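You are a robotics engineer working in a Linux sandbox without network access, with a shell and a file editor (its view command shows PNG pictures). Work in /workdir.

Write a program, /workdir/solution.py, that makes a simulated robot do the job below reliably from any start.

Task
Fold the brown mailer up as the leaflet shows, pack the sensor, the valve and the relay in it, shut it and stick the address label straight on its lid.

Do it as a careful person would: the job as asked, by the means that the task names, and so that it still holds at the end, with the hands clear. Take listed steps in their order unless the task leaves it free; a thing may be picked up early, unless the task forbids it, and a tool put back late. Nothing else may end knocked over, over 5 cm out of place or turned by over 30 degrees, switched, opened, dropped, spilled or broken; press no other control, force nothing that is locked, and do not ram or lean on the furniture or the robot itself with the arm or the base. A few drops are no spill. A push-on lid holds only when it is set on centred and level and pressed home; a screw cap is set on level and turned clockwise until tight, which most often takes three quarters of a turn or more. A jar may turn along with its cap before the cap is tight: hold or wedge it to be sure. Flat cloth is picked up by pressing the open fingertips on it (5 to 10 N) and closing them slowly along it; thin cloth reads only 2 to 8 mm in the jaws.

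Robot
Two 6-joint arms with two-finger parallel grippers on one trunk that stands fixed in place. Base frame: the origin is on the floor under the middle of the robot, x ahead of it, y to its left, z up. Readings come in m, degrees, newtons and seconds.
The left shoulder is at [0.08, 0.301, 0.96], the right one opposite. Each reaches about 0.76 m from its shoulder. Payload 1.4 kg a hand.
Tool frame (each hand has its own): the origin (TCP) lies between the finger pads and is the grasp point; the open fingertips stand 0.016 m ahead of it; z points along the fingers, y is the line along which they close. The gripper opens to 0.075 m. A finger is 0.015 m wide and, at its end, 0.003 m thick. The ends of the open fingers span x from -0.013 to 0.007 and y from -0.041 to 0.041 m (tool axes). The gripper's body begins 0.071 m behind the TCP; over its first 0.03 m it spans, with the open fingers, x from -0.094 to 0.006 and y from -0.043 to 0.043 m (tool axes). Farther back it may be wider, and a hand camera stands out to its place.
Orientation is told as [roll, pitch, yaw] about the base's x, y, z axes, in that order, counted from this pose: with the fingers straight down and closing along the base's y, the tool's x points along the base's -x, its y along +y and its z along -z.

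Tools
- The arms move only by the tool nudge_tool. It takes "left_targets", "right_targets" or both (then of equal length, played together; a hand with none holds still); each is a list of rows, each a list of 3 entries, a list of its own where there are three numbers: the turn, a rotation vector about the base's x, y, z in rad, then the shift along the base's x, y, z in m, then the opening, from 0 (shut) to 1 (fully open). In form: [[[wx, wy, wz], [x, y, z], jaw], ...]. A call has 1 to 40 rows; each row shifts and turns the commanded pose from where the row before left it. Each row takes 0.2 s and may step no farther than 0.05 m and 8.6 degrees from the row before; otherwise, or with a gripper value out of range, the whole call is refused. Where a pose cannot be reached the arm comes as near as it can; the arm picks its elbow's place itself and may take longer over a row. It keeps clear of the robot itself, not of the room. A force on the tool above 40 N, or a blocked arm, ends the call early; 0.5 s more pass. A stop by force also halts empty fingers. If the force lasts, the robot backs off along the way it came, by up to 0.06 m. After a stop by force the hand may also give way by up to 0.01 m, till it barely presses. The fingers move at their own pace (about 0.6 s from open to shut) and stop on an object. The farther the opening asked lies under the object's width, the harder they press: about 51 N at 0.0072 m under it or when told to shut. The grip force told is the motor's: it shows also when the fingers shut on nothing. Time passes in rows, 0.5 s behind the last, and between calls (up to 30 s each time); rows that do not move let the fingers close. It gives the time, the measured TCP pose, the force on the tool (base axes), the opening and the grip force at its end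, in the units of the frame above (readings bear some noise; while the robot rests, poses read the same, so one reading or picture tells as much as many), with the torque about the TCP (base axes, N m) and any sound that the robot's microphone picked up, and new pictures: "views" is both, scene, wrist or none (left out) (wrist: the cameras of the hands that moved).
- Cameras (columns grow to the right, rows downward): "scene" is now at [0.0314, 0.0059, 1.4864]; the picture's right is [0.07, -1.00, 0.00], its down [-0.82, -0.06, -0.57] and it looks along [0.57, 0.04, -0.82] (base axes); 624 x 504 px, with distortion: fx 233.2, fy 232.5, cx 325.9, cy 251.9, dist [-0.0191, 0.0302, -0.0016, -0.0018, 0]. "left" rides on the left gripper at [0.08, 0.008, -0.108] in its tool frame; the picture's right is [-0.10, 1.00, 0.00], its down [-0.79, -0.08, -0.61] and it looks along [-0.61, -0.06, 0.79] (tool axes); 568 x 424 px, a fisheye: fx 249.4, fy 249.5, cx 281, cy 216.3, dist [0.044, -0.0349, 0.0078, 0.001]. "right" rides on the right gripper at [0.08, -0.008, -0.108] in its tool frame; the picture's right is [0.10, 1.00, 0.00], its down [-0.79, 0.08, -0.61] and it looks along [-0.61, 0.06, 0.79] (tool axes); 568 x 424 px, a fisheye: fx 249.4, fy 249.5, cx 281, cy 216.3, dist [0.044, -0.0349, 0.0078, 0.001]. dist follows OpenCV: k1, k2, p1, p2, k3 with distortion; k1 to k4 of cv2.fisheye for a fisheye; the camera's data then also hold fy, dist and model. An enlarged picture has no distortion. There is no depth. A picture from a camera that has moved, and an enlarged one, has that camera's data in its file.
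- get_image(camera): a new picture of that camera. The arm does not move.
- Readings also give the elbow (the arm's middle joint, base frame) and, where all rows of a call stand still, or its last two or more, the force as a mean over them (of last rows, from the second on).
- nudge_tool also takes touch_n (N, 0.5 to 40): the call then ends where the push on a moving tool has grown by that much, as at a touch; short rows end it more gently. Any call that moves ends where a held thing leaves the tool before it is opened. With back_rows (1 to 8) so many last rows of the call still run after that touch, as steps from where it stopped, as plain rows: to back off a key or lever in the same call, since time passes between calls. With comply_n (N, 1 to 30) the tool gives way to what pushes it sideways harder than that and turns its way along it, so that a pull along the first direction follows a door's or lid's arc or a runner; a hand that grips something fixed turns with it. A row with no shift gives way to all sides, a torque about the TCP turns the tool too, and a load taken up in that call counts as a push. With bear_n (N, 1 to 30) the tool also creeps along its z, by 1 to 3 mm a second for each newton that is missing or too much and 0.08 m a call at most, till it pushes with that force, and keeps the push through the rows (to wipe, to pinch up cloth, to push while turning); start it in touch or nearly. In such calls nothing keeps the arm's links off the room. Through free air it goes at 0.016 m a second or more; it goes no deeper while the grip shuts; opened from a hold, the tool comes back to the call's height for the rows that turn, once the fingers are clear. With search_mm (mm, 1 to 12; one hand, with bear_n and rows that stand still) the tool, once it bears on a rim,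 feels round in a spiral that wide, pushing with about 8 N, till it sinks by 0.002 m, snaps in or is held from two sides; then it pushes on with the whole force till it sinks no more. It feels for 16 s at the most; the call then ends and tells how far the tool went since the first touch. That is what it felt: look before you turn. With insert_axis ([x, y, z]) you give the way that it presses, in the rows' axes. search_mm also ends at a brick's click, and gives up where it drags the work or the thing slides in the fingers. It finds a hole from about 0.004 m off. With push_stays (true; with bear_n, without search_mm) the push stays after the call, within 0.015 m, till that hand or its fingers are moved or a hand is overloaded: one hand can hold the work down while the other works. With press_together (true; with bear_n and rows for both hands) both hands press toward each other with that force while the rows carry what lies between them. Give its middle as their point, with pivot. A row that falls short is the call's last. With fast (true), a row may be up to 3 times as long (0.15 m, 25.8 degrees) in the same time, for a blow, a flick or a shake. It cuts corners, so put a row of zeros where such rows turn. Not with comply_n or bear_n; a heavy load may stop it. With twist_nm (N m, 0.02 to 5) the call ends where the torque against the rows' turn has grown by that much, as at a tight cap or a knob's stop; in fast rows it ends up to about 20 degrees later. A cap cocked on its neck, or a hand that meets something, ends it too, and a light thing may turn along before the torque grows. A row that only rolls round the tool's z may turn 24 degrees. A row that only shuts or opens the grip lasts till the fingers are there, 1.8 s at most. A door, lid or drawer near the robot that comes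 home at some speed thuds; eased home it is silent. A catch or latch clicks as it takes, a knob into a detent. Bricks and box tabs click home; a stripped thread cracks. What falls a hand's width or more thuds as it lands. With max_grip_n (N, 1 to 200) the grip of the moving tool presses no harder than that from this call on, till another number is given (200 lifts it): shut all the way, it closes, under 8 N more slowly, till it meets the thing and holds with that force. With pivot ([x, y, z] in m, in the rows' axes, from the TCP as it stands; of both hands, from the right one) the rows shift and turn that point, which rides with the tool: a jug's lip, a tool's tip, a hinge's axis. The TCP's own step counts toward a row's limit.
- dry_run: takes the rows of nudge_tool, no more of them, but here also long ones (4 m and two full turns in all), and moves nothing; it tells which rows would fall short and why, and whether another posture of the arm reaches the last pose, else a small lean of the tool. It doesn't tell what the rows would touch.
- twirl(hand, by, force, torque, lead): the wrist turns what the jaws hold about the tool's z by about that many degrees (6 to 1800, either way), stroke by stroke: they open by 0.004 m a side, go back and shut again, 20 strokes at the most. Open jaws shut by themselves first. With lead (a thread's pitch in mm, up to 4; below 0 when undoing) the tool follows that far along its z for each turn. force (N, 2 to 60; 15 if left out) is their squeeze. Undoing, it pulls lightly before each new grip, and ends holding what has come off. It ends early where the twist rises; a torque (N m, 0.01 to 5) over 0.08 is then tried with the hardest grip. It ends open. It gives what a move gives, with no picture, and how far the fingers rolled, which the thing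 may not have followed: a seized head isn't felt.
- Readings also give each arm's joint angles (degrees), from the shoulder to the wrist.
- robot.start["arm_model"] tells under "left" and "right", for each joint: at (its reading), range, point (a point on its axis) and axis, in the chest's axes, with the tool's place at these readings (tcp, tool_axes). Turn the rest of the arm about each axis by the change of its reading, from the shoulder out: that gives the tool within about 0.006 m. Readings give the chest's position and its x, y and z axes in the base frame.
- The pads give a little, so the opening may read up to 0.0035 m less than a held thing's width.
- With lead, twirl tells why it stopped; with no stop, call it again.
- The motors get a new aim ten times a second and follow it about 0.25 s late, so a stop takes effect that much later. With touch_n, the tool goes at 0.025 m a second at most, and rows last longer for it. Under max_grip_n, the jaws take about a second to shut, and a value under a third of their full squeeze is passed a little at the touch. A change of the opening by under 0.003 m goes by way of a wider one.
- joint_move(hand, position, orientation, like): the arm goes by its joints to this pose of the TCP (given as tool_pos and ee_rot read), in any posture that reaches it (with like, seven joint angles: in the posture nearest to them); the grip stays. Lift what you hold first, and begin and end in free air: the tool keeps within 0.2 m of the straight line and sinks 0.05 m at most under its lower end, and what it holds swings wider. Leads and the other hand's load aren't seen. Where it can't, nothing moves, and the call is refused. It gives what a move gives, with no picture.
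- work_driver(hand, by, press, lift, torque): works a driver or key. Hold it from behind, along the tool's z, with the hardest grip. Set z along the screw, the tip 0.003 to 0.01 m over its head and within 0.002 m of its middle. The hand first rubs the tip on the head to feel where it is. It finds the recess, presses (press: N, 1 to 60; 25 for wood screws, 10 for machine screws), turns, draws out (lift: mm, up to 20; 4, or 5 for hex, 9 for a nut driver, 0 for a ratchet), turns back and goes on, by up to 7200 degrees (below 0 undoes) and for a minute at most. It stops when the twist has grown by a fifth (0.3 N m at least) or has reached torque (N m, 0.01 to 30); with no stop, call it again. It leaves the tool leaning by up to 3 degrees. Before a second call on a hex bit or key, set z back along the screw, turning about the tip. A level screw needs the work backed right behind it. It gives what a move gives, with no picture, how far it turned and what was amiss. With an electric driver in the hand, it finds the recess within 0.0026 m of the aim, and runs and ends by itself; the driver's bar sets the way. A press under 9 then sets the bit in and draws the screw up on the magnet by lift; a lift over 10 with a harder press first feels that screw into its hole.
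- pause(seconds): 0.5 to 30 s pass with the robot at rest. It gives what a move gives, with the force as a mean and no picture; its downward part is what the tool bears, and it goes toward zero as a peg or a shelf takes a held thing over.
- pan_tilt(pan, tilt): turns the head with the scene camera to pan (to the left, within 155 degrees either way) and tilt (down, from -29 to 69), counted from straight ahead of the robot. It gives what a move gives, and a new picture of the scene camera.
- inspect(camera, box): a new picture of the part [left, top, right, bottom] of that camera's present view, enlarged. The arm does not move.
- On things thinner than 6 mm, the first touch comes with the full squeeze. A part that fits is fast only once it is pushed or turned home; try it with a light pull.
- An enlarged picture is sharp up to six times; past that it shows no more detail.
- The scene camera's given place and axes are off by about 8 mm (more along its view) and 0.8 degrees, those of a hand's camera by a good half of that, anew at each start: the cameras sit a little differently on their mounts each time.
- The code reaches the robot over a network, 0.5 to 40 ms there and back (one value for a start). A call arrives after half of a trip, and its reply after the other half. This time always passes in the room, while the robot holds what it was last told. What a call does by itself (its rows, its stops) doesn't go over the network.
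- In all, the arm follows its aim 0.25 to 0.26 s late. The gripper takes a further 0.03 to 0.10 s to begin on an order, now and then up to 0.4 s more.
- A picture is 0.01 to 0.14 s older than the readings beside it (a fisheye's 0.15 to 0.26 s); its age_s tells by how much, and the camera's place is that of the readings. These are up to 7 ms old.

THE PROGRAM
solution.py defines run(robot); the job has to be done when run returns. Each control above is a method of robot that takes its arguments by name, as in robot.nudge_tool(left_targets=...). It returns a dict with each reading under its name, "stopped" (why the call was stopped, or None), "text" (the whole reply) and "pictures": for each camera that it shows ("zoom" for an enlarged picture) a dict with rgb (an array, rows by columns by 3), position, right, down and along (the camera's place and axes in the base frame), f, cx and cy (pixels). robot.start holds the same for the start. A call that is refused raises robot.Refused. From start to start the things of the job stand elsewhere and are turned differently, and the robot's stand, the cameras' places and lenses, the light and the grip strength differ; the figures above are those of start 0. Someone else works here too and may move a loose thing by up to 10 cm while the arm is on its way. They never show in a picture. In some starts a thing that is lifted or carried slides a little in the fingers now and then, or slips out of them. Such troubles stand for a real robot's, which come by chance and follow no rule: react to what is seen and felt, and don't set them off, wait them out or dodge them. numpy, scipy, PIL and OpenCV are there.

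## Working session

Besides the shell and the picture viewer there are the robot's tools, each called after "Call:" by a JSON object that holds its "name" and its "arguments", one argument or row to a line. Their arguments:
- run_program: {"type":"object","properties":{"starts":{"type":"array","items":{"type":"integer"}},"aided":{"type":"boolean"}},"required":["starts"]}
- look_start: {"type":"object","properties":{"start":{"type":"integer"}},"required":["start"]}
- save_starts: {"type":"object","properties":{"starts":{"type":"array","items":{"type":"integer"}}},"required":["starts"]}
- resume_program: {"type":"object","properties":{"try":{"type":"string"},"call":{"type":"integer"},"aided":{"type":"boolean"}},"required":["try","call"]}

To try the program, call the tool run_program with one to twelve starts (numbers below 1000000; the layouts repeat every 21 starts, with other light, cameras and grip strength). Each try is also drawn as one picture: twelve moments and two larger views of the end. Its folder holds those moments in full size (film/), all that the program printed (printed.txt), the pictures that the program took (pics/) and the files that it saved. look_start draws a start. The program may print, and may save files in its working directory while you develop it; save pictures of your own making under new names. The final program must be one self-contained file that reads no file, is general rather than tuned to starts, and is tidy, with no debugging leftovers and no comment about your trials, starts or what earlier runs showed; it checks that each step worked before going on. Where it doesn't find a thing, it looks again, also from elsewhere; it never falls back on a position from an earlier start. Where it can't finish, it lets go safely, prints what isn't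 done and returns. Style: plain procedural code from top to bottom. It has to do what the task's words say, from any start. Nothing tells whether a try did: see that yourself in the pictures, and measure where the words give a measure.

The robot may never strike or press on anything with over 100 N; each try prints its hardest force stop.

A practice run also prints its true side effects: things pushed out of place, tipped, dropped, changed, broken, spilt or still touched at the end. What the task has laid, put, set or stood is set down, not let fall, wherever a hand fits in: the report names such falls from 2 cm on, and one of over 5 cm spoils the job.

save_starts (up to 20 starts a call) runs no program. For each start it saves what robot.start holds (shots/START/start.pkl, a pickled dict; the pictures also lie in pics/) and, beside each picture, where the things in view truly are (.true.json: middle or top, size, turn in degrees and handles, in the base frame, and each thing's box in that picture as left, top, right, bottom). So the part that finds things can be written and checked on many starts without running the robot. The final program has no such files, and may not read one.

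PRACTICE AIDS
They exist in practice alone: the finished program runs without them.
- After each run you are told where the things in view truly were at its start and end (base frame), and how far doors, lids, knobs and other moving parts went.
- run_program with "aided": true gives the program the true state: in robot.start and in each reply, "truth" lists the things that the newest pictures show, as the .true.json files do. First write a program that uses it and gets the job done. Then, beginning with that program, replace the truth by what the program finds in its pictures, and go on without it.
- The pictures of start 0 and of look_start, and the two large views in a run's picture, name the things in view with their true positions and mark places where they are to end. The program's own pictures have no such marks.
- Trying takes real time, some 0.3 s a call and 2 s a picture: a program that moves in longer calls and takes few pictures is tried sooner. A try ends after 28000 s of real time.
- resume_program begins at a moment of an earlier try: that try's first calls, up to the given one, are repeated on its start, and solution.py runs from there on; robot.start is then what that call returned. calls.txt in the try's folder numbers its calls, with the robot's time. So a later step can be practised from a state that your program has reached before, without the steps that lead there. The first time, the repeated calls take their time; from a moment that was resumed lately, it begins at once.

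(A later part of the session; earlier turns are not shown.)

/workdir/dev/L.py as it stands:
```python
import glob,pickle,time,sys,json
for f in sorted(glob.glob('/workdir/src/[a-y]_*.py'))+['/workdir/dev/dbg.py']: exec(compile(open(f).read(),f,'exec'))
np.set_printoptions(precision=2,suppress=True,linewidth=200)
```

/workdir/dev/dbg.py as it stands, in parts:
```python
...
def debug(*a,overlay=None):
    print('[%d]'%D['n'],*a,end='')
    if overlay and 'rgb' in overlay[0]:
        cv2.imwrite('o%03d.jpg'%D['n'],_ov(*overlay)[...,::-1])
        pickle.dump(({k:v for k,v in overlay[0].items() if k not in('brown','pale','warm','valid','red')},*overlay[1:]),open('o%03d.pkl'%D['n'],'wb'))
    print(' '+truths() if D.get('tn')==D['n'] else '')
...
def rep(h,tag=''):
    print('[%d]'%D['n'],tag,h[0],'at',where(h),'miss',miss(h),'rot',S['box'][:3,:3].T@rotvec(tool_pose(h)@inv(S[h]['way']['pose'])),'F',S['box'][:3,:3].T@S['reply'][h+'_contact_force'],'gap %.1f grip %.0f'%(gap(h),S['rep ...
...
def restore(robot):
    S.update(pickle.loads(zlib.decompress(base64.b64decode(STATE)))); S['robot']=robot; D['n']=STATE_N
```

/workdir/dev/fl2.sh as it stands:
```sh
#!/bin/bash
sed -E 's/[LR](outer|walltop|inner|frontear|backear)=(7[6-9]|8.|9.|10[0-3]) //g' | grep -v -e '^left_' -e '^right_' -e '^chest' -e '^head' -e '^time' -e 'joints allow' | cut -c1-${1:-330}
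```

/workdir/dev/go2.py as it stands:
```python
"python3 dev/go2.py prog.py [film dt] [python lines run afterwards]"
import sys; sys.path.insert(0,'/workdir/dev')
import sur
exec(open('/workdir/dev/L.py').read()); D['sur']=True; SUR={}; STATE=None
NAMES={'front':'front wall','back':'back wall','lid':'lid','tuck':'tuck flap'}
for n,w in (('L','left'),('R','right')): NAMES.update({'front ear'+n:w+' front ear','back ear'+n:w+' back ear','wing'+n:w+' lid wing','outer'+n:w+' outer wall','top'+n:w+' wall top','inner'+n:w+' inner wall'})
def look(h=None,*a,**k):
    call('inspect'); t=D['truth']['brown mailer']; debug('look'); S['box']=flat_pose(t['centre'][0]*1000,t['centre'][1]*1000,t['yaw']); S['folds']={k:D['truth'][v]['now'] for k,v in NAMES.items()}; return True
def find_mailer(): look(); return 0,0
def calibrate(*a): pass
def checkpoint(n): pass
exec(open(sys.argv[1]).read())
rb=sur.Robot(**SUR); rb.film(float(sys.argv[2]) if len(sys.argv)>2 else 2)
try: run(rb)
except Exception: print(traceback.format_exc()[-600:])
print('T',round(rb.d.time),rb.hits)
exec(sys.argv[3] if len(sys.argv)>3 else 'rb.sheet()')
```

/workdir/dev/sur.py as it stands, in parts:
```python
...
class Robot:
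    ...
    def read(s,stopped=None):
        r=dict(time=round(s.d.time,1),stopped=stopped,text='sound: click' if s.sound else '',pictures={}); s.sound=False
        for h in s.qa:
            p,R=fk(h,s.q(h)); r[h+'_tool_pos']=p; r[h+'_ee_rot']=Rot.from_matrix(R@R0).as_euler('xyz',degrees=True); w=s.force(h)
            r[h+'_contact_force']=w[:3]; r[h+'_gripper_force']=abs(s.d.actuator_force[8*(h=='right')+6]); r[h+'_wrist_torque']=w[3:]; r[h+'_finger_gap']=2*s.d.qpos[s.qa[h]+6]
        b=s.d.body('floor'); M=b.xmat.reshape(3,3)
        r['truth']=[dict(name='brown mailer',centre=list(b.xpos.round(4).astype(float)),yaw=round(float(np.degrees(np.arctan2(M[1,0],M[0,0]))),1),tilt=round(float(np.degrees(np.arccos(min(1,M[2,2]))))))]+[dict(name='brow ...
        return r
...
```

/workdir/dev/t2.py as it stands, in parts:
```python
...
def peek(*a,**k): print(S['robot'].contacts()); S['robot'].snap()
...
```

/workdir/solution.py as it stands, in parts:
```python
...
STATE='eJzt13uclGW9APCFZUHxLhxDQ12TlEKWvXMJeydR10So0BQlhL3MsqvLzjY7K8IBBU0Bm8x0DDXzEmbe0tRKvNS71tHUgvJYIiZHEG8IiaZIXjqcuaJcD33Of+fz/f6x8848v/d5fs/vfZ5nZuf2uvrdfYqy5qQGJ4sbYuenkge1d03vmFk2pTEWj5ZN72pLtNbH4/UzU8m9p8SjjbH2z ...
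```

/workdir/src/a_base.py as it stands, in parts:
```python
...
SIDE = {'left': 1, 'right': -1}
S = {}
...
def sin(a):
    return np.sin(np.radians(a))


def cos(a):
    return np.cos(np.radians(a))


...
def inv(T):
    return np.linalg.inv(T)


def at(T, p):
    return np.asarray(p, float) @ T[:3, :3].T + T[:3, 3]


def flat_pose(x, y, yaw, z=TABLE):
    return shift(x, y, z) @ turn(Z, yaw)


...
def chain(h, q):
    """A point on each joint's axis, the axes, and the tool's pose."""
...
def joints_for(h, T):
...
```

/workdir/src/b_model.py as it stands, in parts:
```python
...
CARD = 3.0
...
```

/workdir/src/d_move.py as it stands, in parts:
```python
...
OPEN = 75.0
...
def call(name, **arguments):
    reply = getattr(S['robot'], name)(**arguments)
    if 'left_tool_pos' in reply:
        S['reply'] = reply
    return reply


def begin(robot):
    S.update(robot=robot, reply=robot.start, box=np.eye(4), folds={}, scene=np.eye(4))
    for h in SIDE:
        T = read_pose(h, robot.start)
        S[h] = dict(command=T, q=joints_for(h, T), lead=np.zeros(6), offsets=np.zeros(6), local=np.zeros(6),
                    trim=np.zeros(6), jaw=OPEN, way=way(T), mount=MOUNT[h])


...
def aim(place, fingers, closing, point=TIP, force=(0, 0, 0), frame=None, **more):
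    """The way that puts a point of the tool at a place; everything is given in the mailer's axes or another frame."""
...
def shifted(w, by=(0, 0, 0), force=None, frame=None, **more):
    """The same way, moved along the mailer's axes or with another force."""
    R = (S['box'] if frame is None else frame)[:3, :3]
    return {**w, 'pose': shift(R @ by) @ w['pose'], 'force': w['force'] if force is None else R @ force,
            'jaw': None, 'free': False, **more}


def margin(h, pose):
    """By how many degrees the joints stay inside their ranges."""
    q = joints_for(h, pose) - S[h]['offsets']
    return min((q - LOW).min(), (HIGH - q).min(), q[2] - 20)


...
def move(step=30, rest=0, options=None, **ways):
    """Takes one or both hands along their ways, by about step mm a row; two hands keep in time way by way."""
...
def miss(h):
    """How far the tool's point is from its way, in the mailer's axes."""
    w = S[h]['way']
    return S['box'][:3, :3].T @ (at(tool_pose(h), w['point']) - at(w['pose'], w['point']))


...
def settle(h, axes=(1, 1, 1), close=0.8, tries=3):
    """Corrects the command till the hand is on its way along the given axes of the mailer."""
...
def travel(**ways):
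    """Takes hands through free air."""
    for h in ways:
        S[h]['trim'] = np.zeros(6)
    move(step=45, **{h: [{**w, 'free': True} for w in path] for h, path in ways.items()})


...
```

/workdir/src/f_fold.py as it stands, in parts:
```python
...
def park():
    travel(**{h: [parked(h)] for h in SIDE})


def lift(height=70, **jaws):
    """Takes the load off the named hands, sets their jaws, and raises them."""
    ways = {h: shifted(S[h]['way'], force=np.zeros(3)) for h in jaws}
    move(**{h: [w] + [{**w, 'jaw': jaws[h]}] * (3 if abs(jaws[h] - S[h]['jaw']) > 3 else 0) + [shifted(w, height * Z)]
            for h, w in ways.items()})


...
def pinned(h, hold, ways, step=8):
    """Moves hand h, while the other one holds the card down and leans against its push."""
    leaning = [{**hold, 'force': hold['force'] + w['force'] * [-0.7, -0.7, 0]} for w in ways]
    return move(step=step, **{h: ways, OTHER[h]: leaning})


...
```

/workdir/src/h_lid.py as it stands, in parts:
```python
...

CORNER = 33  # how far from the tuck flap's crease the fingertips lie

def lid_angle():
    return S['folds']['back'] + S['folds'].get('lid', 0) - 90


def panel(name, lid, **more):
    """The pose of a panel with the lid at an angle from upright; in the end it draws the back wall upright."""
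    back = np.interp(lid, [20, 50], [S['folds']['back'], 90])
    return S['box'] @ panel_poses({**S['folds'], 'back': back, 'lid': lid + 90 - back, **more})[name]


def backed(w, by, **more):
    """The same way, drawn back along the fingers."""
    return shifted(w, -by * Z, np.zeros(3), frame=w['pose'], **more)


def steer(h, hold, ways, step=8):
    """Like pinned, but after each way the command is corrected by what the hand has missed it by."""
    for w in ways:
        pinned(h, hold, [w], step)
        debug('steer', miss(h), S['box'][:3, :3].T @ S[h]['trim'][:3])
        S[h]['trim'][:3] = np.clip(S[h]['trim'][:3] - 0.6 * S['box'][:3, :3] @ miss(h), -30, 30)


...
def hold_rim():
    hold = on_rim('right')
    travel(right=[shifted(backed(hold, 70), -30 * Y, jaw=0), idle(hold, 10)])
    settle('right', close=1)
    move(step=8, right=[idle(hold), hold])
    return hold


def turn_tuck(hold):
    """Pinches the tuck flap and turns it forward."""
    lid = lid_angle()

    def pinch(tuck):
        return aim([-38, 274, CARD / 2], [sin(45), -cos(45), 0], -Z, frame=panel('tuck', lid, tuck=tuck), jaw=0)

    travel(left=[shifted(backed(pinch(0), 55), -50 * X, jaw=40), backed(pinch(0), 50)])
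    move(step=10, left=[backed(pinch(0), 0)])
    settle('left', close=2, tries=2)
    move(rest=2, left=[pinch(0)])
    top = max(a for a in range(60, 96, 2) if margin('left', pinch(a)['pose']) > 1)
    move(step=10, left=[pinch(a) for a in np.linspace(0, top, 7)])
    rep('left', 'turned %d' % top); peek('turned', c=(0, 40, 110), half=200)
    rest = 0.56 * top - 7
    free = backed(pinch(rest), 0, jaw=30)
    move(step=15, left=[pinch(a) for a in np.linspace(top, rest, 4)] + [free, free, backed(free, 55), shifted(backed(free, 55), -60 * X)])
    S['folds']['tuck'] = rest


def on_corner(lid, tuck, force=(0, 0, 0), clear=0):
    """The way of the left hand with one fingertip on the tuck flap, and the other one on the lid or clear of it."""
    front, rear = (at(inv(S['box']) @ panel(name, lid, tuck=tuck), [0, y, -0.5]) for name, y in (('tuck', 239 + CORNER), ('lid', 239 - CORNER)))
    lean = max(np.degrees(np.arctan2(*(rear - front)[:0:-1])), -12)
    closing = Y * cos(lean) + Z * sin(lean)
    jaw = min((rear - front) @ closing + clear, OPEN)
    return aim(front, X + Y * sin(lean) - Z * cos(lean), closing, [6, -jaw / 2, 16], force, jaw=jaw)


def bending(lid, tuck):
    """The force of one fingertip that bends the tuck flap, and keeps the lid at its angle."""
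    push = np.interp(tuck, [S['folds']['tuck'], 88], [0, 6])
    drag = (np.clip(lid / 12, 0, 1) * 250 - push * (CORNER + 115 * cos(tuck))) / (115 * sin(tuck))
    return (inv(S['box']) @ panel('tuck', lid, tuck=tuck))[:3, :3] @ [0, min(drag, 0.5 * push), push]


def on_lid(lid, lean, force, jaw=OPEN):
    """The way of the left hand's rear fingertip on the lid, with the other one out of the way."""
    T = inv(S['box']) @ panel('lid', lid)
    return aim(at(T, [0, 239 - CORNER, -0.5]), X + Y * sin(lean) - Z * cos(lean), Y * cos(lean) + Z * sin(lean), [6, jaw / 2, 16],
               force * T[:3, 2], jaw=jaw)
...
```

```bash
cd /workdir; cp src/h_lid.py scratch/h_lid_v2.py; python3 - <<'E'
s=open('src/h_lid.py').read()
a=s.index('def turn_tuck'); 
new='''def turn_tuck(hold):
    """Pinches the tuck flap and turns it forward, while the lid leans back to give the wrist room."""
    upright = lid_angle()

    def pinch(lid, tuck, push=0):
        return aim([-38, 274, CARD / 2], [sin(40), -cos(40), 0], -Z, frame=panel('tuck', lid, tuck=tuck), jaw=0) | {
            'force': -push * panel('lid', lid)[:3, 2]}

    first = pinch(upright, S['folds'].get('tuck', 0))
    travel(left=[shifted(backed(first, 55), -50 * X, jaw=40), backed(first, 50)])
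    move(step=10, left=[backed(first, 0)])
    settle('left', close=2, tries=2)
    move(rest=2, left=[first])
    back = next(a for a in range(-24, -46, -2) if margin('left', pinch(a, TUCK + 2)['pose']) > 1 or a < -42)
    pinned('left', hold, [pinch(upright + t * (back - upright), t * (TUCK + 2), 1.5 + 1.5 * t) for t in np.linspace(0.15, 1, 8)], 10)
    rep('left', 'turned %d' % back); peek('turned', c=(0, 40, 110), half=200)
    rest = 0.56 * TUCK - 7
    pinned('left', hold, [pinch(back + t * (15 - back), TUCK + t * (rest - TUCK), 3 - 4.5 * t) for t in np.linspace(0.2, 1, 5)], 14)
    free = backed(pinch(0, rest), 0, jaw=30)
    pinned('left', hold, [pinch(0, rest), free, free, backed(free, 55), shifted(backed(free, 55), -60 * X)], 15)
    S['folds'].update(lid=90 - S['folds']['back'], tuck=rest)


def on_lid(lid, lean, force=0, jaw=OPEN):
    """The way of the left hand's rear fingertip on the lid, which pushes square to it."""
    T = inv(S['box']) @ panel('lid', lid)
    return aim(at(T, [-10, 217, -0.5]), 0.55 * X + Y * sin(lean) - Z * cos(lean), Y * cos(lean) + Z * sin(lean), [6, jaw / 2, 16],
               force * T[:3, 2], jaw=jaw)


def on_corner(lid, tuck, more=0):
    """The same, with the front fingertip bending the tuck flap."""
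    T = inv(S['box']) @ panel('tuck', lid, tuck=tuck)
    span = at(inv(S['box']) @ panel('lid', lid), [0, 217, -0.5]) - at(T, [0, 280, -0.5])
    push = np.interp(tuck, [S['folds']['tuck'], TUCK], [0, 4])
    w = on_lid(lid, np.degrees(np.arctan2(span[2], span[1])), 2 - push * (41 + 115 * cos(tuck)) / 93 + more, np.linalg.norm(span))
    return {**w, 'force': w['force'] + push * S['box'][:3, :3] @ T[:3, 2]}


def shut_lid(hold):
    """Leans the lid forward, bends the tuck flap under it, swings it down till the flap is in, and presses it home."""
    lid, tuck = lid_angle(), S['folds']['tuck']
    first = on_lid(lid - 4, -10)
    travel(left=[shifted(first, [-60, 0, 90], jaw=OPEN), shifted(first, [-15, 8, 50])])
    move(step=12, left=[first])
    settle('left', close=2)
    steer('left', hold, [on_lid(a, -10, 2) for a in np.linspace(lid + 15, 45, 3)], 12)
    pinned('left', hold, [on_lid(45, -10, 2, 62), on_corner(45, tuck)])
    debug('touch', miss('left'))
    steer('left', hold, [on_corner(45, a) for a in np.linspace(tuck + 14, TUCK - 2, 4)])
    steer('left', hold, [on_corner(a, TUCK - 2) for a in (50, 55)])
    pinned('left', hold, [on_corner(61, TUCK - 2, 0.5), on_corner(66, TUCK - 2, 2)], 6)
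    rep('left'); peek('swing', c=(0, 20, 90), half=170)
    pinned('left', hold, [on_lid(69, 48, 4, 55), on_lid(74, 35, 4, 68), on_lid(80, 22, 4)], 6)
    rep('left'); peek('let go', c=(0, 20, 90), half=170)
    said = pinned('left', hold, [on_lid(90, 15, 6), on_lid(90, 15, 15)], 6)
    rep('left', 'pressed'); peek('pressed', c=(0, 20, 60), half=150)
    lift(120, left=OPEN, right=0)
    S['folds'].update(back=90, lid=90, tuck=90)
'''
s=s[:a]+new
s=s.replace("CORNER = 33  # how far from the tuck flap's crease the fingertips lie","TUCK = 114  # how far the tuck flap is bent; it clears the front wall from 105 degrees on")
open('src/h_lid.py','w').write(s)
E
cat > dev/e27.py <<'E'
import os
A={'front wall':90,'back wall':84}
for n in('left','right'): A.update({n+' '+k:90 for k in('back ear','front ear','outer wall','wall top','inner wall')}); A[n+' lid wing']=93
SUR=dict(pose=(0.395,0.0,-88),angles=A,mu_f=0.8,mu_c=0.45); SUR.update(eval(os.environ.get('O','{}')))
def run(robot):
    if STATE: restore(robot)
    else: begin(robot); look(); park()
    hold=hold_rim(); rep('right','rim'); turn_tuck(hold); rep('right','rim'); look(moved=5,unsure={'lid':5,'tuck':6}); checkpoint('tuck')
    shut_lid(hold); park(); peek('end'); checkpoint('shut'); call('pause',seconds=20); peek('later')
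E
(O="dict(k=0.006)" python3 dev/go2.py dev/e27.py 1.3 "rb.sheet(views=((-90,5),),n=30,cols=6,W=260,H=220,sc=600,c=(0.39,0,0.87))" | dev/fl2.sh 200) > /tmp/a & (O="dict(k=0.004,mu_f=0.3,imp=10)" python3 dev/go2.py dev/e27.py 2 pass | dev/fl2.sh 200) >/tmp/b; wait; cat /tmp/a /tmp/b
```

```text
[1] look | front=90 back=84 Llidwing=93 Rlidwing=93 box[395.   0. 741.] y-88 t0
[4] rim r at [ 90.83 -26.06  67.99] miss [ 0.83 -1.06 -1.01] rot [-0.39 -0.28 -0.24] F [ 1.7  -0.01 19.18] gap -2.4 grip 34
[8] turned -32 l at [-34.47  93.49 171.8 ] miss [3.53 1.   4.53] rot [ 0.65 -0.3  -0.6 ] F [-3.49 -7.    4.93] gap 1.6 grip 51
[9] turned | front=90 back=81 lid=-18 tuckflap=111 Llidwing=93 Rlidwing=93 box[-2.  8.  1.] y0 t0
[11] rim r at [ 89.56 -25.65  67.93] miss [-0.44 -0.65 -1.07] rot [-0.34  0.08 -0.46] F [ 1.53 -0.29 18.79] gap -2.4 grip 34
[12] look | front=90 back=91 tuckflap=56 Llidwing=93 Rlidwing=93 box[-2.  7.  1.] y1 t0
[15] steer [-4.48 -0.67 -1.28] [0. 0. 0.] | front=90 back=91 lid=12 tuckflap=56 Llidwing=93 Rlidwing=93 box[-2. -3.  2.] y2 t0
[16] steer [-4.37  1.93  1.04] [2.69 0.4  0.77] | front=90 back=91 lid=25 tuckflap=55 Llidwing=93 Rlidwing=93 box[-2. -4.  2.] y2 t0
[17] steer [-3.98 11.36 10.29] [ 5.31 -0.75  0.14] | front=90 back=91 lid=31 tuckflap=51 Llidwing=93 Rlidwing=93 box[-2. -4.  1.] y2 t0
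[18] touch [-5.2  42.26 22.81] | front=90 back=91 lid=8 tuckflap=90 Llidwing=93 Rlidwing=93 box[-3. -5.  2.] y3 t0
[19] steer [-3.44 37.56 22.6 ] [ 7.7  -7.57 -6.03] | front=90 back=91 lid=11 tuckflap=97 Llidwing=93 Rlidwing=93 box[-3. -5.  3.] y3 t1
[20] steer [-2.41 19.62 16.76] [  9.77 -30.11 -19.59] | front=90 back=91 lid=22 tuckflap=98 Llidwing=93 Rlidwing=93 box[-3. -6.  3.] y3 t1
[21] steer [-2.32  6.22  8.8 ] [ 11.75 -30.59 -29.64] | front=90 back=91 lid=30 tuckflap=98 Llidwing=93 Rlidwing=93 box[-2. -6.  3.] y3 t1
[22] steer [-2.69 -6.26 -1.83] [ 13.32 -30.66 -30.  ] | front=90 back=91 lid=39 tuckflap=99 Llidwing=93 Rlidwing=93 box[-2. -6.  2.] y3 t1
[23] steer [-3.11 -2.48 -2.33] [ 14.93 -26.91 -28.9 ] | front=90 back=87 lid=48 tuckflap=99 Llidwing=93 Rlidwing=93 box[-2. -6.  2.] y4 t0
[24] steer [-3.54 -3.03 -2.49] [ 16.79 -25.42 -27.5 ] | front=90 back=88 lid=52 tuckflap=99 Llidwing=93 Rlidwing=93 box[-2. -6.  1.] y4 t0
[25]  l at [-12.91 -29.13 108.43] miss [-2.91 -3.98  2.28] rot [6.56 2.08 6.12] F [-6.17 -1.25 16.27] gap 59.0 grip 51
[26] swing | front=91 back=91 lid=57 tuckflap=101 Llidwing=93 Rlidwing=93 box[-2. -6.  1.] y4 t0
[27]  l at [-14.7   -4.76 103.45] miss [-4.7  27.48 18.83] rot [13.61  2.95  6.46] F [-8.17  2.72 11.23] gap 75.5 grip 3
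[28] let go | front=81 back=90 lid=57 tuckflap=54 Llidwing=93 Rlidwing=93 box[-2. -6.  1.] y4 t0
[29] pressed l at [ 18.59  -6.84 101.53] miss [28.59 27.16 33.03] rot [15.75 -1.13  1.45] F [-10.72  -8.48  34.51] gap 76.6 grip 11
[30] pressed | front=89 back=80 lid=67 tuckflap=43 Llidwing=93 Rlidwing=107 box[ 29. -20.   1.] y0 t0
[33] end | front=90 back=87 lid=33 tuckflap=56 Llidwing=93 Rlidwing=93 box[ 23. -63.   2.] y2 t0
[35] later | front=90 back=87 lid=33 tuckflap=56 Llidwing=93 Rlidwing=93 box[ 23. -63.   2.] y2 t0
T 56 {'LIMIT left q4': (1.5, 29), 'left finger / tuck flap': (34.0, 47), 'BODY left j4': (42.8, 43), 'BODY left forearm': (28.5, 43), 'left finger / lid': (14.5, 41), 'BODY left j45': (18.0, 43), 'BOD
[1] look | front=90 back=83 Llidwing=93 Rlidwing=93 box[395.   0. 742.] y-88 t0
[4] rim r at [ 90.75 -25.98  68.  ] miss [ 0.75 -0.98 -1.  ] rot [-0.39 -0.26 -0.27] F [ 1.66  0.02 19.12] gap -2.4 grip 34
[8] turned -32 l at [-35.17  95.16 171.33] miss [2.83 2.33 4.11] rot [ 0.62 -0.19 -0.23] F [-2.54 -5.32  4.54] gap 1.6 grip 51
[9] turned | front=90 back=81 lid=-18 tuckflap=112 Llidwing=93 Rlidwing=93 box[-3.  8.  1.] y-0 t0
[11] rim r at [ 88.49 -26.15  67.93] miss [-1.51 -1.15 -1.07] rot [-0.34  0.22 -0.3 ] F [ 1.05 -0.35 18.54] gap -2.4 grip 34
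[12] look | front=90 back=90 tuckflap=56 Llidwing=93 Rlidwing=93 box[-3.  8.  1.] y0 t0
[15] steer [-2.04 -3.82 -2.42] [0. 0. 0.] | front=90 back=91 lid=16 tuckflap=56 Llidwing=93 Rlidwing=93 box[-0. -1.  2.] y0 t0
[16] steer [-1.69  0.96  0.42] [1.22 2.29 1.45] | front=91 back=91 lid=27 tuckflap=53 Llidwing=93 Rlidwing=93 box[-0. -1.  2.] y1 t0
[17] steer [-1.09  6.57  8.27] [2.24 1.72 1.2 ] | front=91 back=91 lid=36 tuckflap=44 Llidwing=93 Rlidwing=93 box[-0. -1.  1.] y1 t0
[18] touch [ -0.15 -21.68   2.85] | front=90 back=85 lid=58 tuckflap=10 Llidwing=93 Rlidwing=93 box[-0. -1.  1.] y1 t0
[19] steer [ -0.18 -24.88  -4.11] [ 2.89 -2.23 -3.76] | front=90 back=82 lid=65 tuckflap=13 Llidwing=93 Rlidwing=93 box[-0. -1.  1.] y0 t0
[20] steer [ -0.72 -25.8   -8.82] [ 3.  12.7 -1.3] | front=90 back=81 lid=70 tuckflap=16 Llidwing=93 Rlidwing=93 box[-0.  4.  1.] y-2 t0
[21] steer [ -2.85 -16.07 -14.55] [ 3.43 28.18  4.  ] | front=90 back=80 lid=73 tuckflap=20 Llidwing=93 Rlidwing=93 box[ 2. 20.  1.] y-7 t0
[22] steer [-5.32 26.77  0.12] [ 4.8  29.82 12.73] | front=90 back=91 lid=50 tuckflap=70 Llidwing=93 Rlidwing=93 box[ 3. 63.  2.] y-7 t0
[23] steer [-2.26 13.58  0.63] [ 8.   13.77 12.65] | front=90 back=91 lid=49 tuckflap=63 Llidwing=93 Rlidwing=93 box[ 3. 64.  2.] y-7 t0
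[24] steer [-0.29  6.54  4.01] [ 9.35  5.62 12.28] | front=90 back=91 lid=48 tuckflap=63 Llidwing=93 Rlidwing=93 box[ 3. 64.  2.] y-7 t0
[25]  l at [-13.64 -28.23  95.51] miss [ -3.64  -3.09 -10.65] rot [-2.91  3.48  0.52] F [-0.12  0.98  3.49] gap 41.6 grip 0
[26] swing | front=90 back=89 lid=37 tuckflap=56 Llidwing=93 Rlidwing=93 box[ 2. 64.  2.] y-7 t0
[27]  l at [-16.32 -50.01  70.41] miss [ -6.32 -17.77 -14.2 ] rot [-4.96  3.71 -0.19] F [-3.97 -4.59  6.2 ] gap 75.0 grip 0
[28] let go | front=90 back=89 lid=37 tuckflap=56 Llidwing=93 Rlidwing=93 box[ 2. 64.  2.] y-7 t0
[29] pressed l at [-52.13 -86.39  22.43] miss [-42.13 -52.39 -46.07] rot [-13.59  11.22   1.3 ] F [ 0.75 -0.66  5.07] gap 75.0 grip 0
[30] pressed | front=90 back=89 lid=37 tuckflap=56 Llidwing=93 Rlidwing=93 box[ 2. 64.  2.] y-7 t0
[33] end | front=90 back=89 lid=37 tuckflap=56 Llidwing=93 Rlidwing=93 box[ 2. 64.  2.] y-7 t0
[35] later | front=90 back=89 lid=37 tuckflap=56 Llidwing=93 Rlidwing=93 box[ 2. 64.  2.] y-7 t0
T 56 {'LIMIT left q4': (1.5, 29), 'left finger / tuck flap': (16.9, 14), 'BODY left j4': (26.1, 20), 'BODY left forearm': (11.1, 20)}
```

View /workdir/scratch/m.png

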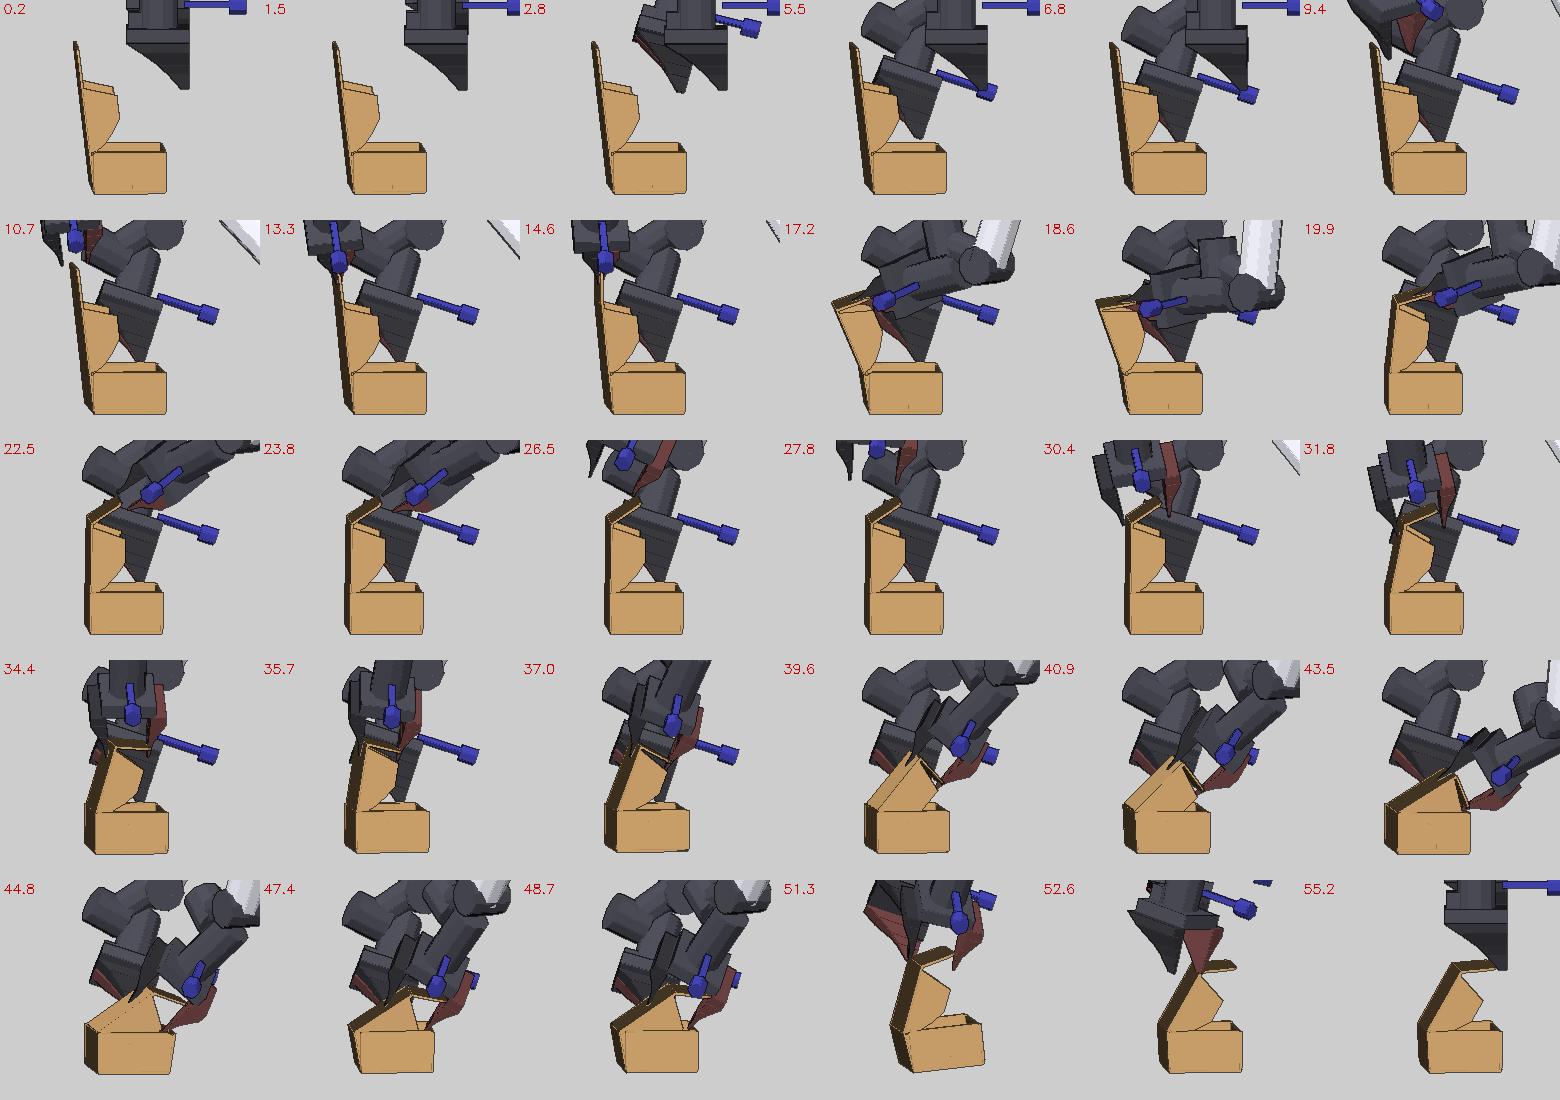

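```bash
cd /workdir; cat > /tmp/t.py <<'E'
exec(open('/workdir/dev/L.py').read())
for h in SIDE: S[h]=dict(offsets=np.zeros(6))
def V(lid,tuck,s,x=25,d=42):
    c=at(inv(S['box'])@panel('lid',lid),[x,239,0]); lean=lid+tuck/2-90; dn=Y*sin(lean)-Z*cos(lean)
    return aim(c+dn*d*sin(tuck/2),X*sin(s)+dn*cos(s),Y*cos(lean)+Z*sin(lean),[6,0,16])
for bx,by in((387,0),(415,0),(400,-40),(400,30)):
  S['box']=flat_pose(bx,by,-88); S['folds']=dict(back=90)
  for s in(45,55,62,70):
    o=[]
    for lid,t in((0,57),(10,57),(20,57),(30,57),(48,90),(48,114),(66,114)):
        w=V(lid,t,s); q=joints_for('left',w['pose']); P=chain('left',q)[0]
        o.append('%4d(%d,%d)'%(margin('left',w['pose']),P[3,0],P[3,2]-740))
    print(bx,by,s,' '.join(o))
E
python3 /tmp/t.py
```

```text
387 0 45  -33(545,298)  -21(533,332)    2(508,356)   26(456,363)   57(319,339)   52(288,324)   36(229,267)
387 0 55  -22(551,302)    1(532,331)   23(482,342)   28(433,345)   48(311,315)   45(285,299)   31(232,245)
387 0 62   -1(551,306)   15(503,321)   19(457,328)   24(413,326)   42(306,293)   41(283,279)   29(235,227)
387 0 70    8(494,292)   12(458,299)   16(422,301)   20(387,298)   36(299,264)   37(282,251)   21(241,203)
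415 0 45  -35(550,293)  -22(539,325)  -12(526,352)   18(487,363)   55(347,340)   58(315,324)   41(255,267)
415 0 55  -25(555,296)  -11(546,326)   17(513,343)   28(464,345)   46(339,316)   51(312,300)   36(258,245)
415 0 62  -11(558,301)   14(535,322)   19(489,329)   23(444,328)   40(334,295)   46(311,280)   34(261,228)
415 0 70    7(528,294)   11(490,302)   15(453,304)   19(417,300)   34(327,266)   38(310,253)   26(267,205)
400 -40 45  -28(533,298)  -15(521,329)   -6(506,354)   24(465,362)   58(332,338)   62(302,323)   46(244,267)
400 -40 55  -12(539,304)   -6(528,330)   24(487,341)   29(441,342)   51(324,313)   54(299,298)   40(247,244)
400 -40 62   -6(542,306)   15(503,319)   20(461,324)   26(421,322)   45(319,291)   49(298,277)   37(251,226)
400 -40 70   10(491,281)   14(461,291)   19(429,294)   23(396,292)   40(313,261)   44(297,249)   25(257,202)
400 30 45  -38(557,293)  -27(547,327)   -6(529,355)   20(475,363)   54(332,341)   51(300,325)   33(238,267)
400 30 55  -31(563,295)  -18(554,328)   17(505,342)   27(454,346)   45(325,318)   44(297,302)   29(241,246)
400 30 62  -21(566,298)   12(531,321)   18(482,330)   22(435,330)   38(319,297)   41(295,282)   27(245,229)
400 30 70    7(532,298)   10(488,307)   14(446,309)   18(407,305)   31(312,269)   36(294,255)   23(250,206)
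```

```bash
cd /workdir; python3 - <<'E'
s=open('src/h_lid.py').read()
a=s.index('def on_lid'); 
new='''def astride(place, lean, point, force, jaw):
    """The way of the left hand, which comes from the side and has its fingers one behind the other."""
    return aim(place, 1.8 * X + Y * sin(lean) - Z * cos(lean), Y * cos(lean) + Z * sin(lean), point, force, jaw=jaw)


def on_corner(lid, tuck, effort=1):
    """The way with one fingertip on the lid and one on the tuck flap, and the crease between them close to the palm."""
    L, T = (inv(S['box']) @ panel(name, lid, tuck=tuck) for name in ('lid', 'tuck'))
    rear, front = at(L, [25, 239 - CORNER, -0.5]), at(T, [25, 239 + CORNER, -0.5])
    push = np.interp(tuck, [S['folds']['tuck'], TUCK], [0, 3.5])
    force = push * T[:3, 2] + (180 - push * (CORNER + 115 * cos(tuck))) / (115 - CORNER) * L[:3, 2] - BIAS * push * L[:3, 1]
    return astride((rear + front) / 2, max(lid + tuck / 2 - 90, -50), [6, 0, 16], effort * force, np.linalg.norm(rear - front))


def on_lid(lid, lean, force, jaw=OPEN):
    """The way of the rear fingertip on the lid, which pushes square to it."""
    T = inv(S['box']) @ panel('lid', lid)
    return astride(at(T, [25, 239 - CORNER, -0.5]), lean, [6, jaw / 2, 16], force * T[:3, 2], jaw)


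def shut_lid(hold):
    """Takes the corner of lid and tuck flap between the fingers, swings it down till the flap is in, and presses it home."""
    lid, tuck = lid_angle(), S['folds']['tuck']
    first = on_corner(lid, tuck, 0)
    down = inv(S['box'])[:3, :3] @ first['pose'][:3, 2] * [0, 1, 1]
    travel(left=[shifted(first, [-60, 40, 70], jaw=first['jaw']), shifted(first, -40 * down)])
    move(step=10, left=[shifted(first, -12 * down)])
    settle('left', close=2)
    for t in np.linspace(0, 1, 6):
        now = max(lid, 26 + 24 * t)
        pinned('left', hold, [on_corner(now, tuck + t * (TUCK - tuck))])
        debug('steer', miss('left'), S['box'][:3, :3].T @ S['left']['trim'][:3])
        along = panel('lid', now)[:3, 1]
        off = S['box'][:3, :3] @ miss('left')
        S['left']['trim'][:3] -= 0.6 * (off - RAD * along * min(off @ along, 0))
    pinned('left', hold, [on_corner(a, TUCK) for a in (56, 62, 68)], 6)
    rep('left'); peek('swing', c=(0, 20, 90), half=170)
    pinned('left', hold, [on_lid(70, 30, 4, 56), on_lid(73, 22, 4, 68), on_lid(78, 15, 4)], 6)
    rep('left'); peek('let go', c=(0, 20, 90), half=170)
    said = pinned('left', hold, [on_lid(90, 10, 6), on_lid(90, 10, 15)], 6)
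    rep('left', 'pressed'); peek('pressed', c=(0, 20, 60), half=150)
    lift(120, left=OPEN, right=0)
    S['folds'].update(back=90, lid=90, tuck=90)
'''
s=s[:a]+new
s=s.replace("TUCK = 114","CORNER = 40  # how far from the tuck flap's crease the fingertips lie\nBIAS, RAD = 0.5, 1\nTUCK = 114")
s=s.replace("t * (15 - back), TUCK + t * (rest - TUCK), 3 - 4.5 * t","t * (27 - back), TUCK + t * (rest - 12 - TUCK), 3 - 4.5 * t").replace("pinch(0, rest)","pinch(8, rest)").replace("lid=90 - S['folds']['back'], tuck=rest","lid=98 - S['folds']['back'], tuck=rest")
open('src/h_lid.py','w').write(s)
E
(O="dict(k=0.006)" python3 dev/go2.py dev/e27.py 1. "rb.frames=rb.frames[18:]; rb.sheet(views=((-90,5),),n=30,cols=6,W=260,H=220,sc=700,c=(0.39,0,0.87))" | dev/fl2.sh 300) > /tmp/a & (O="dict(k=0.004,mu_f=0.3,imp=10)" python3 dev/go2.py dev/e27.py 2 pass | dev/fl2.sh 300) >/tmp/b; wait; cat /tmp/a /tmp/b | sed 's/[LR]lidwing=9[0-5] //g;s/front=9. //' | grep -v rim
```

```text
[1] look | back=84 box[395.   0. 741.] y-88 t0
[8] turned -32 l at [-34.47  93.49 171.8 ] miss [3.53 1.   4.53] rot [ 0.65 -0.3  -0.6 ] F [-3.49 -7.    4.93] gap 1.6 grip 51
[9] turned | back=81 lid=-18 tuckflap=111 box[-2.  8.  1.] y0 t0
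[12] look | back=90 lid=8 tuckflap=56 box[-3.  7.  1.] y1 t0
[15] steer [-0.64 -1.27  3.69] [0. 0. 0.] | back=91 lid=24 tuckflap=56 box[0. 0. 1.] y-0 t0
[16] steer [ 0.07 -1.11  0.09] [ 0.39  0.76 -2.22] | back=91 lid=29 tuckflap=67 box[-0. -0.  1.] y0 t0
[17] steer [-0.07 -3.03 -4.05] [ 0.34  1.43 -2.27] | back=91 lid=38 tuckflap=77 box[-0. -0.  1.] y0 t0
[18] steer [-0.05 -3.68 -4.13] [ 0.39  3.78 -0.58] | back=91 lid=44 tuckflap=85 box[-0. -0.  1.] y0 t0
[19] steer [ 0.08 -5.5  -4.72] [0.41 6.29 1.55] | back=91 lid=50 tuckflap=95 box[-0. -0.  1.] y0 t0
[20] steer [-0.02 -2.06 -4.22] [0.37 9.59 4.38] | back=82 lid=65 tuckflap=97 box[-0. -0.  1.] y-0 t0
[21]  l at [ 24.78 -28.14  79.22] miss [-0.22  0.87 -3.77] rot [-2.84  0.9  -0.92] F [ 0.46 -4.16  5.14] gap 47.1 grip 1
[22] swing | back=82 lid=81 tuckflap=99 box[-0.  0.  1.] y-0 t0
[23]  l at [18.82  6.29 90.36] miss [-6.18 20.23  6.31] rot [0.99 0.6  1.92] F [-3.37 -0.38  4.91] gap 75.1 grip 1
[24] let go | front=81 back=87 lid=71 tuckflap=92 box[-1. -1.  1.] y1 t0
[25] pressed l at [18.92  6.   77.02] miss [-6.08 22.    8.52] rot [-0.62 -0.04  2.79] F [-5.99 -1.72 22.11] gap 74.6 grip 3
[26] pressed | front=81 back=84 lid=87 tuckflap=87 box[-1. -1.  1.] y1 t0
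[29] end | front=81 back=91 lid=78 tuckflap=96 box[-1. -1.  2.] y1 t0
[31] later | front=81 back=91 lid=78 tuckflap=96 box[-1. -1.  2.] y1 t0
T 56 {'LIMIT left q4': (1.5, 31), 'left finger / tuck flap': (15.5, 14), 'BODY left j4': (46.1, 20), 'BODY left forearm': (31.4, 20), 'BODY left j45': (12.4, 20), 'LIMIT left q3': (1.5, 31), 'BLOCK left': (1.3, 46)}
[1] look | back=83 box[395.   0. 742.] y-88 t0
[8] turned -32 l at [-35.17  95.16 171.33] miss [2.83 2.33 4.11] rot [ 0.62 -0.19 -0.23] F [-2.54 -5.32  4.54] gap 1.6 grip 51
[9] turned | back=81 lid=-18 tuckflap=112 box[-3.  8.  1.] y-0 t0
[12] look | back=90 lid=9 tuckflap=56 box[-3.  8.  1.] y0 t0
[15] steer [-0.34 -3.21 -0.21] [0. 0. 0.] | back=91 lid=26 tuckflap=56 box[-0. -0.  1.] y-0 t0
[16] steer [-0.66 -1.47 -2.57] [0.21 1.93 0.12] | back=91 lid=31 tuckflap=67 box[-0. -0.  1.] y0 t0
[17] steer [-1.92 -2.01 -5.21] [0.6  3.26 0.92] | back=91 lid=38 tuckflap=78 box[-0. -0.  1.] y0 t0
[18] steer [-2.05 -1.69 -5.84] [1.76 5.53 2.55] | back=91 lid=45 tuckflap=89 box[-0. -0.  1.] y-0 t0
[19] steer [-2.22 -1.62 -7.48] [2.98 7.85 4.52] | back=88 lid=54 tuckflap=98 box[0. 0. 1.] y-0 t0
[20] steer [-2.82  0.37 -8.87] [ 4.32 10.58  7.26] | back=82 lid=67 tuckflap=102 box[0. 0. 1.] y-0 t0
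[21]  l at [ 21.43 -22.03  75.66] miss [-3.57  6.98 -7.33] rot [-3.11  2.57  1.  ] F [-0.9  -3.26  4.5 ] gap 47.1 grip 1
[22] swing | back=82 lid=82 tuckflap=106 box[0. 1. 1.] y-1 t0
[23]  l at [26.2   1.98 90.96] miss [ 1.2  15.92  6.91] rot [-0.1   0.85  1.13] F [-3.54 -1.99  6.4 ] gap 75.1 grip 1
[24] let go | front=81 back=91 lid=67 tuckflap=97 box[-0.  1.  1.] y-0 t0
[25] pressed l at [22.04 -9.49 65.01] miss [-2.96  6.51 -3.49] rot [-2.91  2.13  0.9 ] F [-4.56 -3.5  20.77] gap 75.1 grip 0
[26] pressed | front=85 back=91 lid=91 tuckflap=89 box[-0.  1.  1.] y-0 t0
[29] end | front=88 back=91 lid=90 tuckflap=90 box[-0.  1.  2.] y-0 t0
[31] later | front=88 back=91 lid=90 tuckflap=90 box[-0.  1.  2.] y-0 t0
T 55 {'LIMIT left q4': (1.5, 31), 'left finger / tuck flap': (16.9, 14), 'BODY left j4': (45.9, 20), 'BODY left forearm': (31.2, 20), 'BODY left j45': (12.2, 20), 'LIMIT left q3': (1.5, 30), 'BLOCK left': (1.1, 46)}
```

```bash
cd /workdir; python3 - <<'E'
s=open('src/h_lid.py').read()
s=s.replace("t * (27 - back), TUCK + t * (rest - 12 - TUCK), 3 - 4.5 * t","t * (25 - back), TUCK + t * (rest - 22 - TUCK), 3 - 4.5 * t")
s=s.replace("in the end it draws the back wall upright","in the end the back wall gives way").replace("[S['folds']['back'], 90])","[S['folds']['back'], 85])")
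s=s.replace("BIAS, RAD = 0.5, 1","BIAS, RAD = 0.9, 1")
s=s.replace("[shifted(first, [-60, 40, 70], jaw=first['jaw']), shifted(first, -40 * down)]","[shifted(first, [-70, 0, 70], jaw=first['jaw']), shifted(first, [-10, 12, 30])]")
s=s.replace("shifted(first, -12 * down)","shifted(first, [0, 4, 4])").replace("    down = inv(S['box'])[:3, :3] @ first['pose'][:3, 2] * [0, 1, 1]\n","")
open('src/h_lid.py','w').write(s)
E
(O="dict(k=0.006)" python3 dev/go2.py dev/e27.py 1. "rb.frames=rb.frames[18:]; rb.sheet(views=((-90,5),),n=24,cols=6,W=260,H=220,sc=700,c=(0.39,0,0.87))" | dev/fl2.sh 300) > /tmp/a & (O="dict(k=0.004,mu_f=0.3,imp=10)" python3 dev/go2.py dev/e27.py 2 pass | dev/fl2.sh 300) >/tmp/b; wait; cat /tmp/a /tmp/b | sed 's/[LR]lidwing=9[0-5] //g;s/front=9. //' | grep -v -e rim -e turned
```

```text
[1] look | back=84 box[395.   0. 741.] y-88 t0
[12] look | back=88 lid=6 tuckflap=56 box[-3.  6.  1.] y1 t0
[16] steer [-0.24 -0.76  3.73] [ 0.04  0.17 -1.53] | back=91 lid=21 tuckflap=58 box[-0.  0.  1.] y-0 t0
[17] steer [ 0.01 -2.17 -0.98] [ 0.19  0.63 -3.76] | back=91 lid=28 tuckflap=71 box[-0. -0.  1.] y-0 t0
[18] steer [-0.14 -3.89 -5.31] [ 0.18  1.93 -3.17] | back=91 lid=36 tuckflap=82 box[-0.  0.  1.] y-0 t0
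[19] steer [-0.11 -4.01 -5.41] [ 0.27  4.98 -0.99] | back=91 lid=43 tuckflap=93 box[-0.  0.  1.] y-0 t0
[20] steer [-0.11 -3.76 -5.94] [0.34 7.98 1.56] | back=88 lid=52 tuckflap=101 box[-0.  0.  1.] y-0 t0
[21] steer [-0.18 -1.8  -5.42] [ 0.4  10.88  4.49] | back=82 lid=63 tuckflap=107 box[-0.  0.  1.] y-0 t0
[22]  l at [ 24.57 -21.68  77.76] miss [-0.43  1.66 -4.99] rot [-3.07  1.19 -0.92] F [ 0.95 -5.22  5.16] gap 47.2 grip 2
[23] swing | back=82 lid=81 tuckflap=109 box[-0.  0.  1.] y-0 t0
[24]  l at [20.35  8.7  87.8 ] miss [-4.65 16.98  4.  ] rot [0.23 0.79 1.15] F [-2.85 -0.87  4.7 ] gap 75.1 grip 1
[25] let go | front=81 back=86 lid=73 tuckflap=92 box[-1. -0.  1.] y0 t0
[26] pressed l at [19.88  9.58 74.14] miss [-5.12 19.92  5.88] rot [-1.08  0.33  2.23] F [-4.55 -1.43 20.85] gap 74.5 grip 3
[27] pressed | front=81 back=83 lid=90 tuckflap=85 box[-1. -0.  1.] y0 t0
[30] end | front=81 back=91 lid=81 tuckflap=95 box[-1. -2.  2.] y-0 t0
[32] later | front=82 back=91 lid=81 tuckflap=95 box[-1. -2.  2.] y-0 t0
T 56 {'LIMIT left q4': (1.5, 31), 'left finger / tuck flap': (15.5, 14), 'BLOCK left': (1.3, 47)}
[1] look | back=83 box[395.   0. 742.] y-88 t0
[12] look | back=90 lid=6 tuckflap=56 box[-4.  7.  1.] y1 t0
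[15] steer [-0.27 -2.61  0.08] [0. 0. 0.] | back=91 lid=25 tuckflap=56 box[-0. -0.  1.] y0 t0
[16] steer [-0.92 -2.21 -3.54] [ 0.16  1.57 -0.05] | back=91 lid=31 tuckflap=70 box[-0. -0.  1.] y0 t0
[17] steer [-2.43 -2.16 -6.21] [0.71 3.48 1.1 ] | back=91 lid=37 tuckflap=83 box[-0. -0.  1.] y0 t0
[18] steer [-2.59 -1.65 -7.25] [2.17 6.1  2.97] | back=91 lid=44 tuckflap=96 box[-0. -0.  1.] y-0 t0
[19] steer [-3.75  3.84 -8.61] [3.72 8.82 5.28] | back=82 lid=58 tuckflap=104 box[0. 0. 1.] y-0 t0
[20] steer [-3.99  6.07 -9.91] [ 5.97 10.26  6.74] | back=82 lid=63 tuckflap=120 box[0. 0. 1.] y-0 t0
[21]  l at [20.93 -9.06 76.75] miss [-4.07 14.28 -5.99] rot [-1.53  2.73  2.47] F [-0.91 -3.24  4.83] gap 47.2 grip 2
[22] swing | back=82 lid=78 tuckflap=125 box[0. 1. 1.] y-1 t0
[23]  l at [26.36  7.17 86.15] miss [ 1.36 15.45  2.35] rot [-0.25  1.29  1.58] F [-2.88 -0.99  4.87] gap 75.1 grip 1
[24] let go | front=81 back=91 lid=69 tuckflap=98 box[0. 1. 1.] y-1 t0
[25] pressed l at [24.83 -0.67 65.34] miss [-0.17  9.66 -2.91] rot [-1.88  1.89  1.26] F [-4.3  -2.91 20.21] gap 75.1 grip 1
[26] pressed | front=85 back=91 lid=91 tuckflap=89 box[0. 1. 1.] y-0 t0
[29] end | back=90 lid=48 tuckflap=63 box[-0. -0.  2.] y-1 t0
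[31] later | back=90 lid=48 tuckflap=63 box[-0. -0.  2.] y-1 t0
T 55 {'LIMIT left q4': (1.5, 30), 'left finger / tuck flap': (16.9, 14), 'left palm / lid': (2.1, 42), 'front wall / left finger': (2.0, 43), 'BLOCK left': (1.2, 46)}
```

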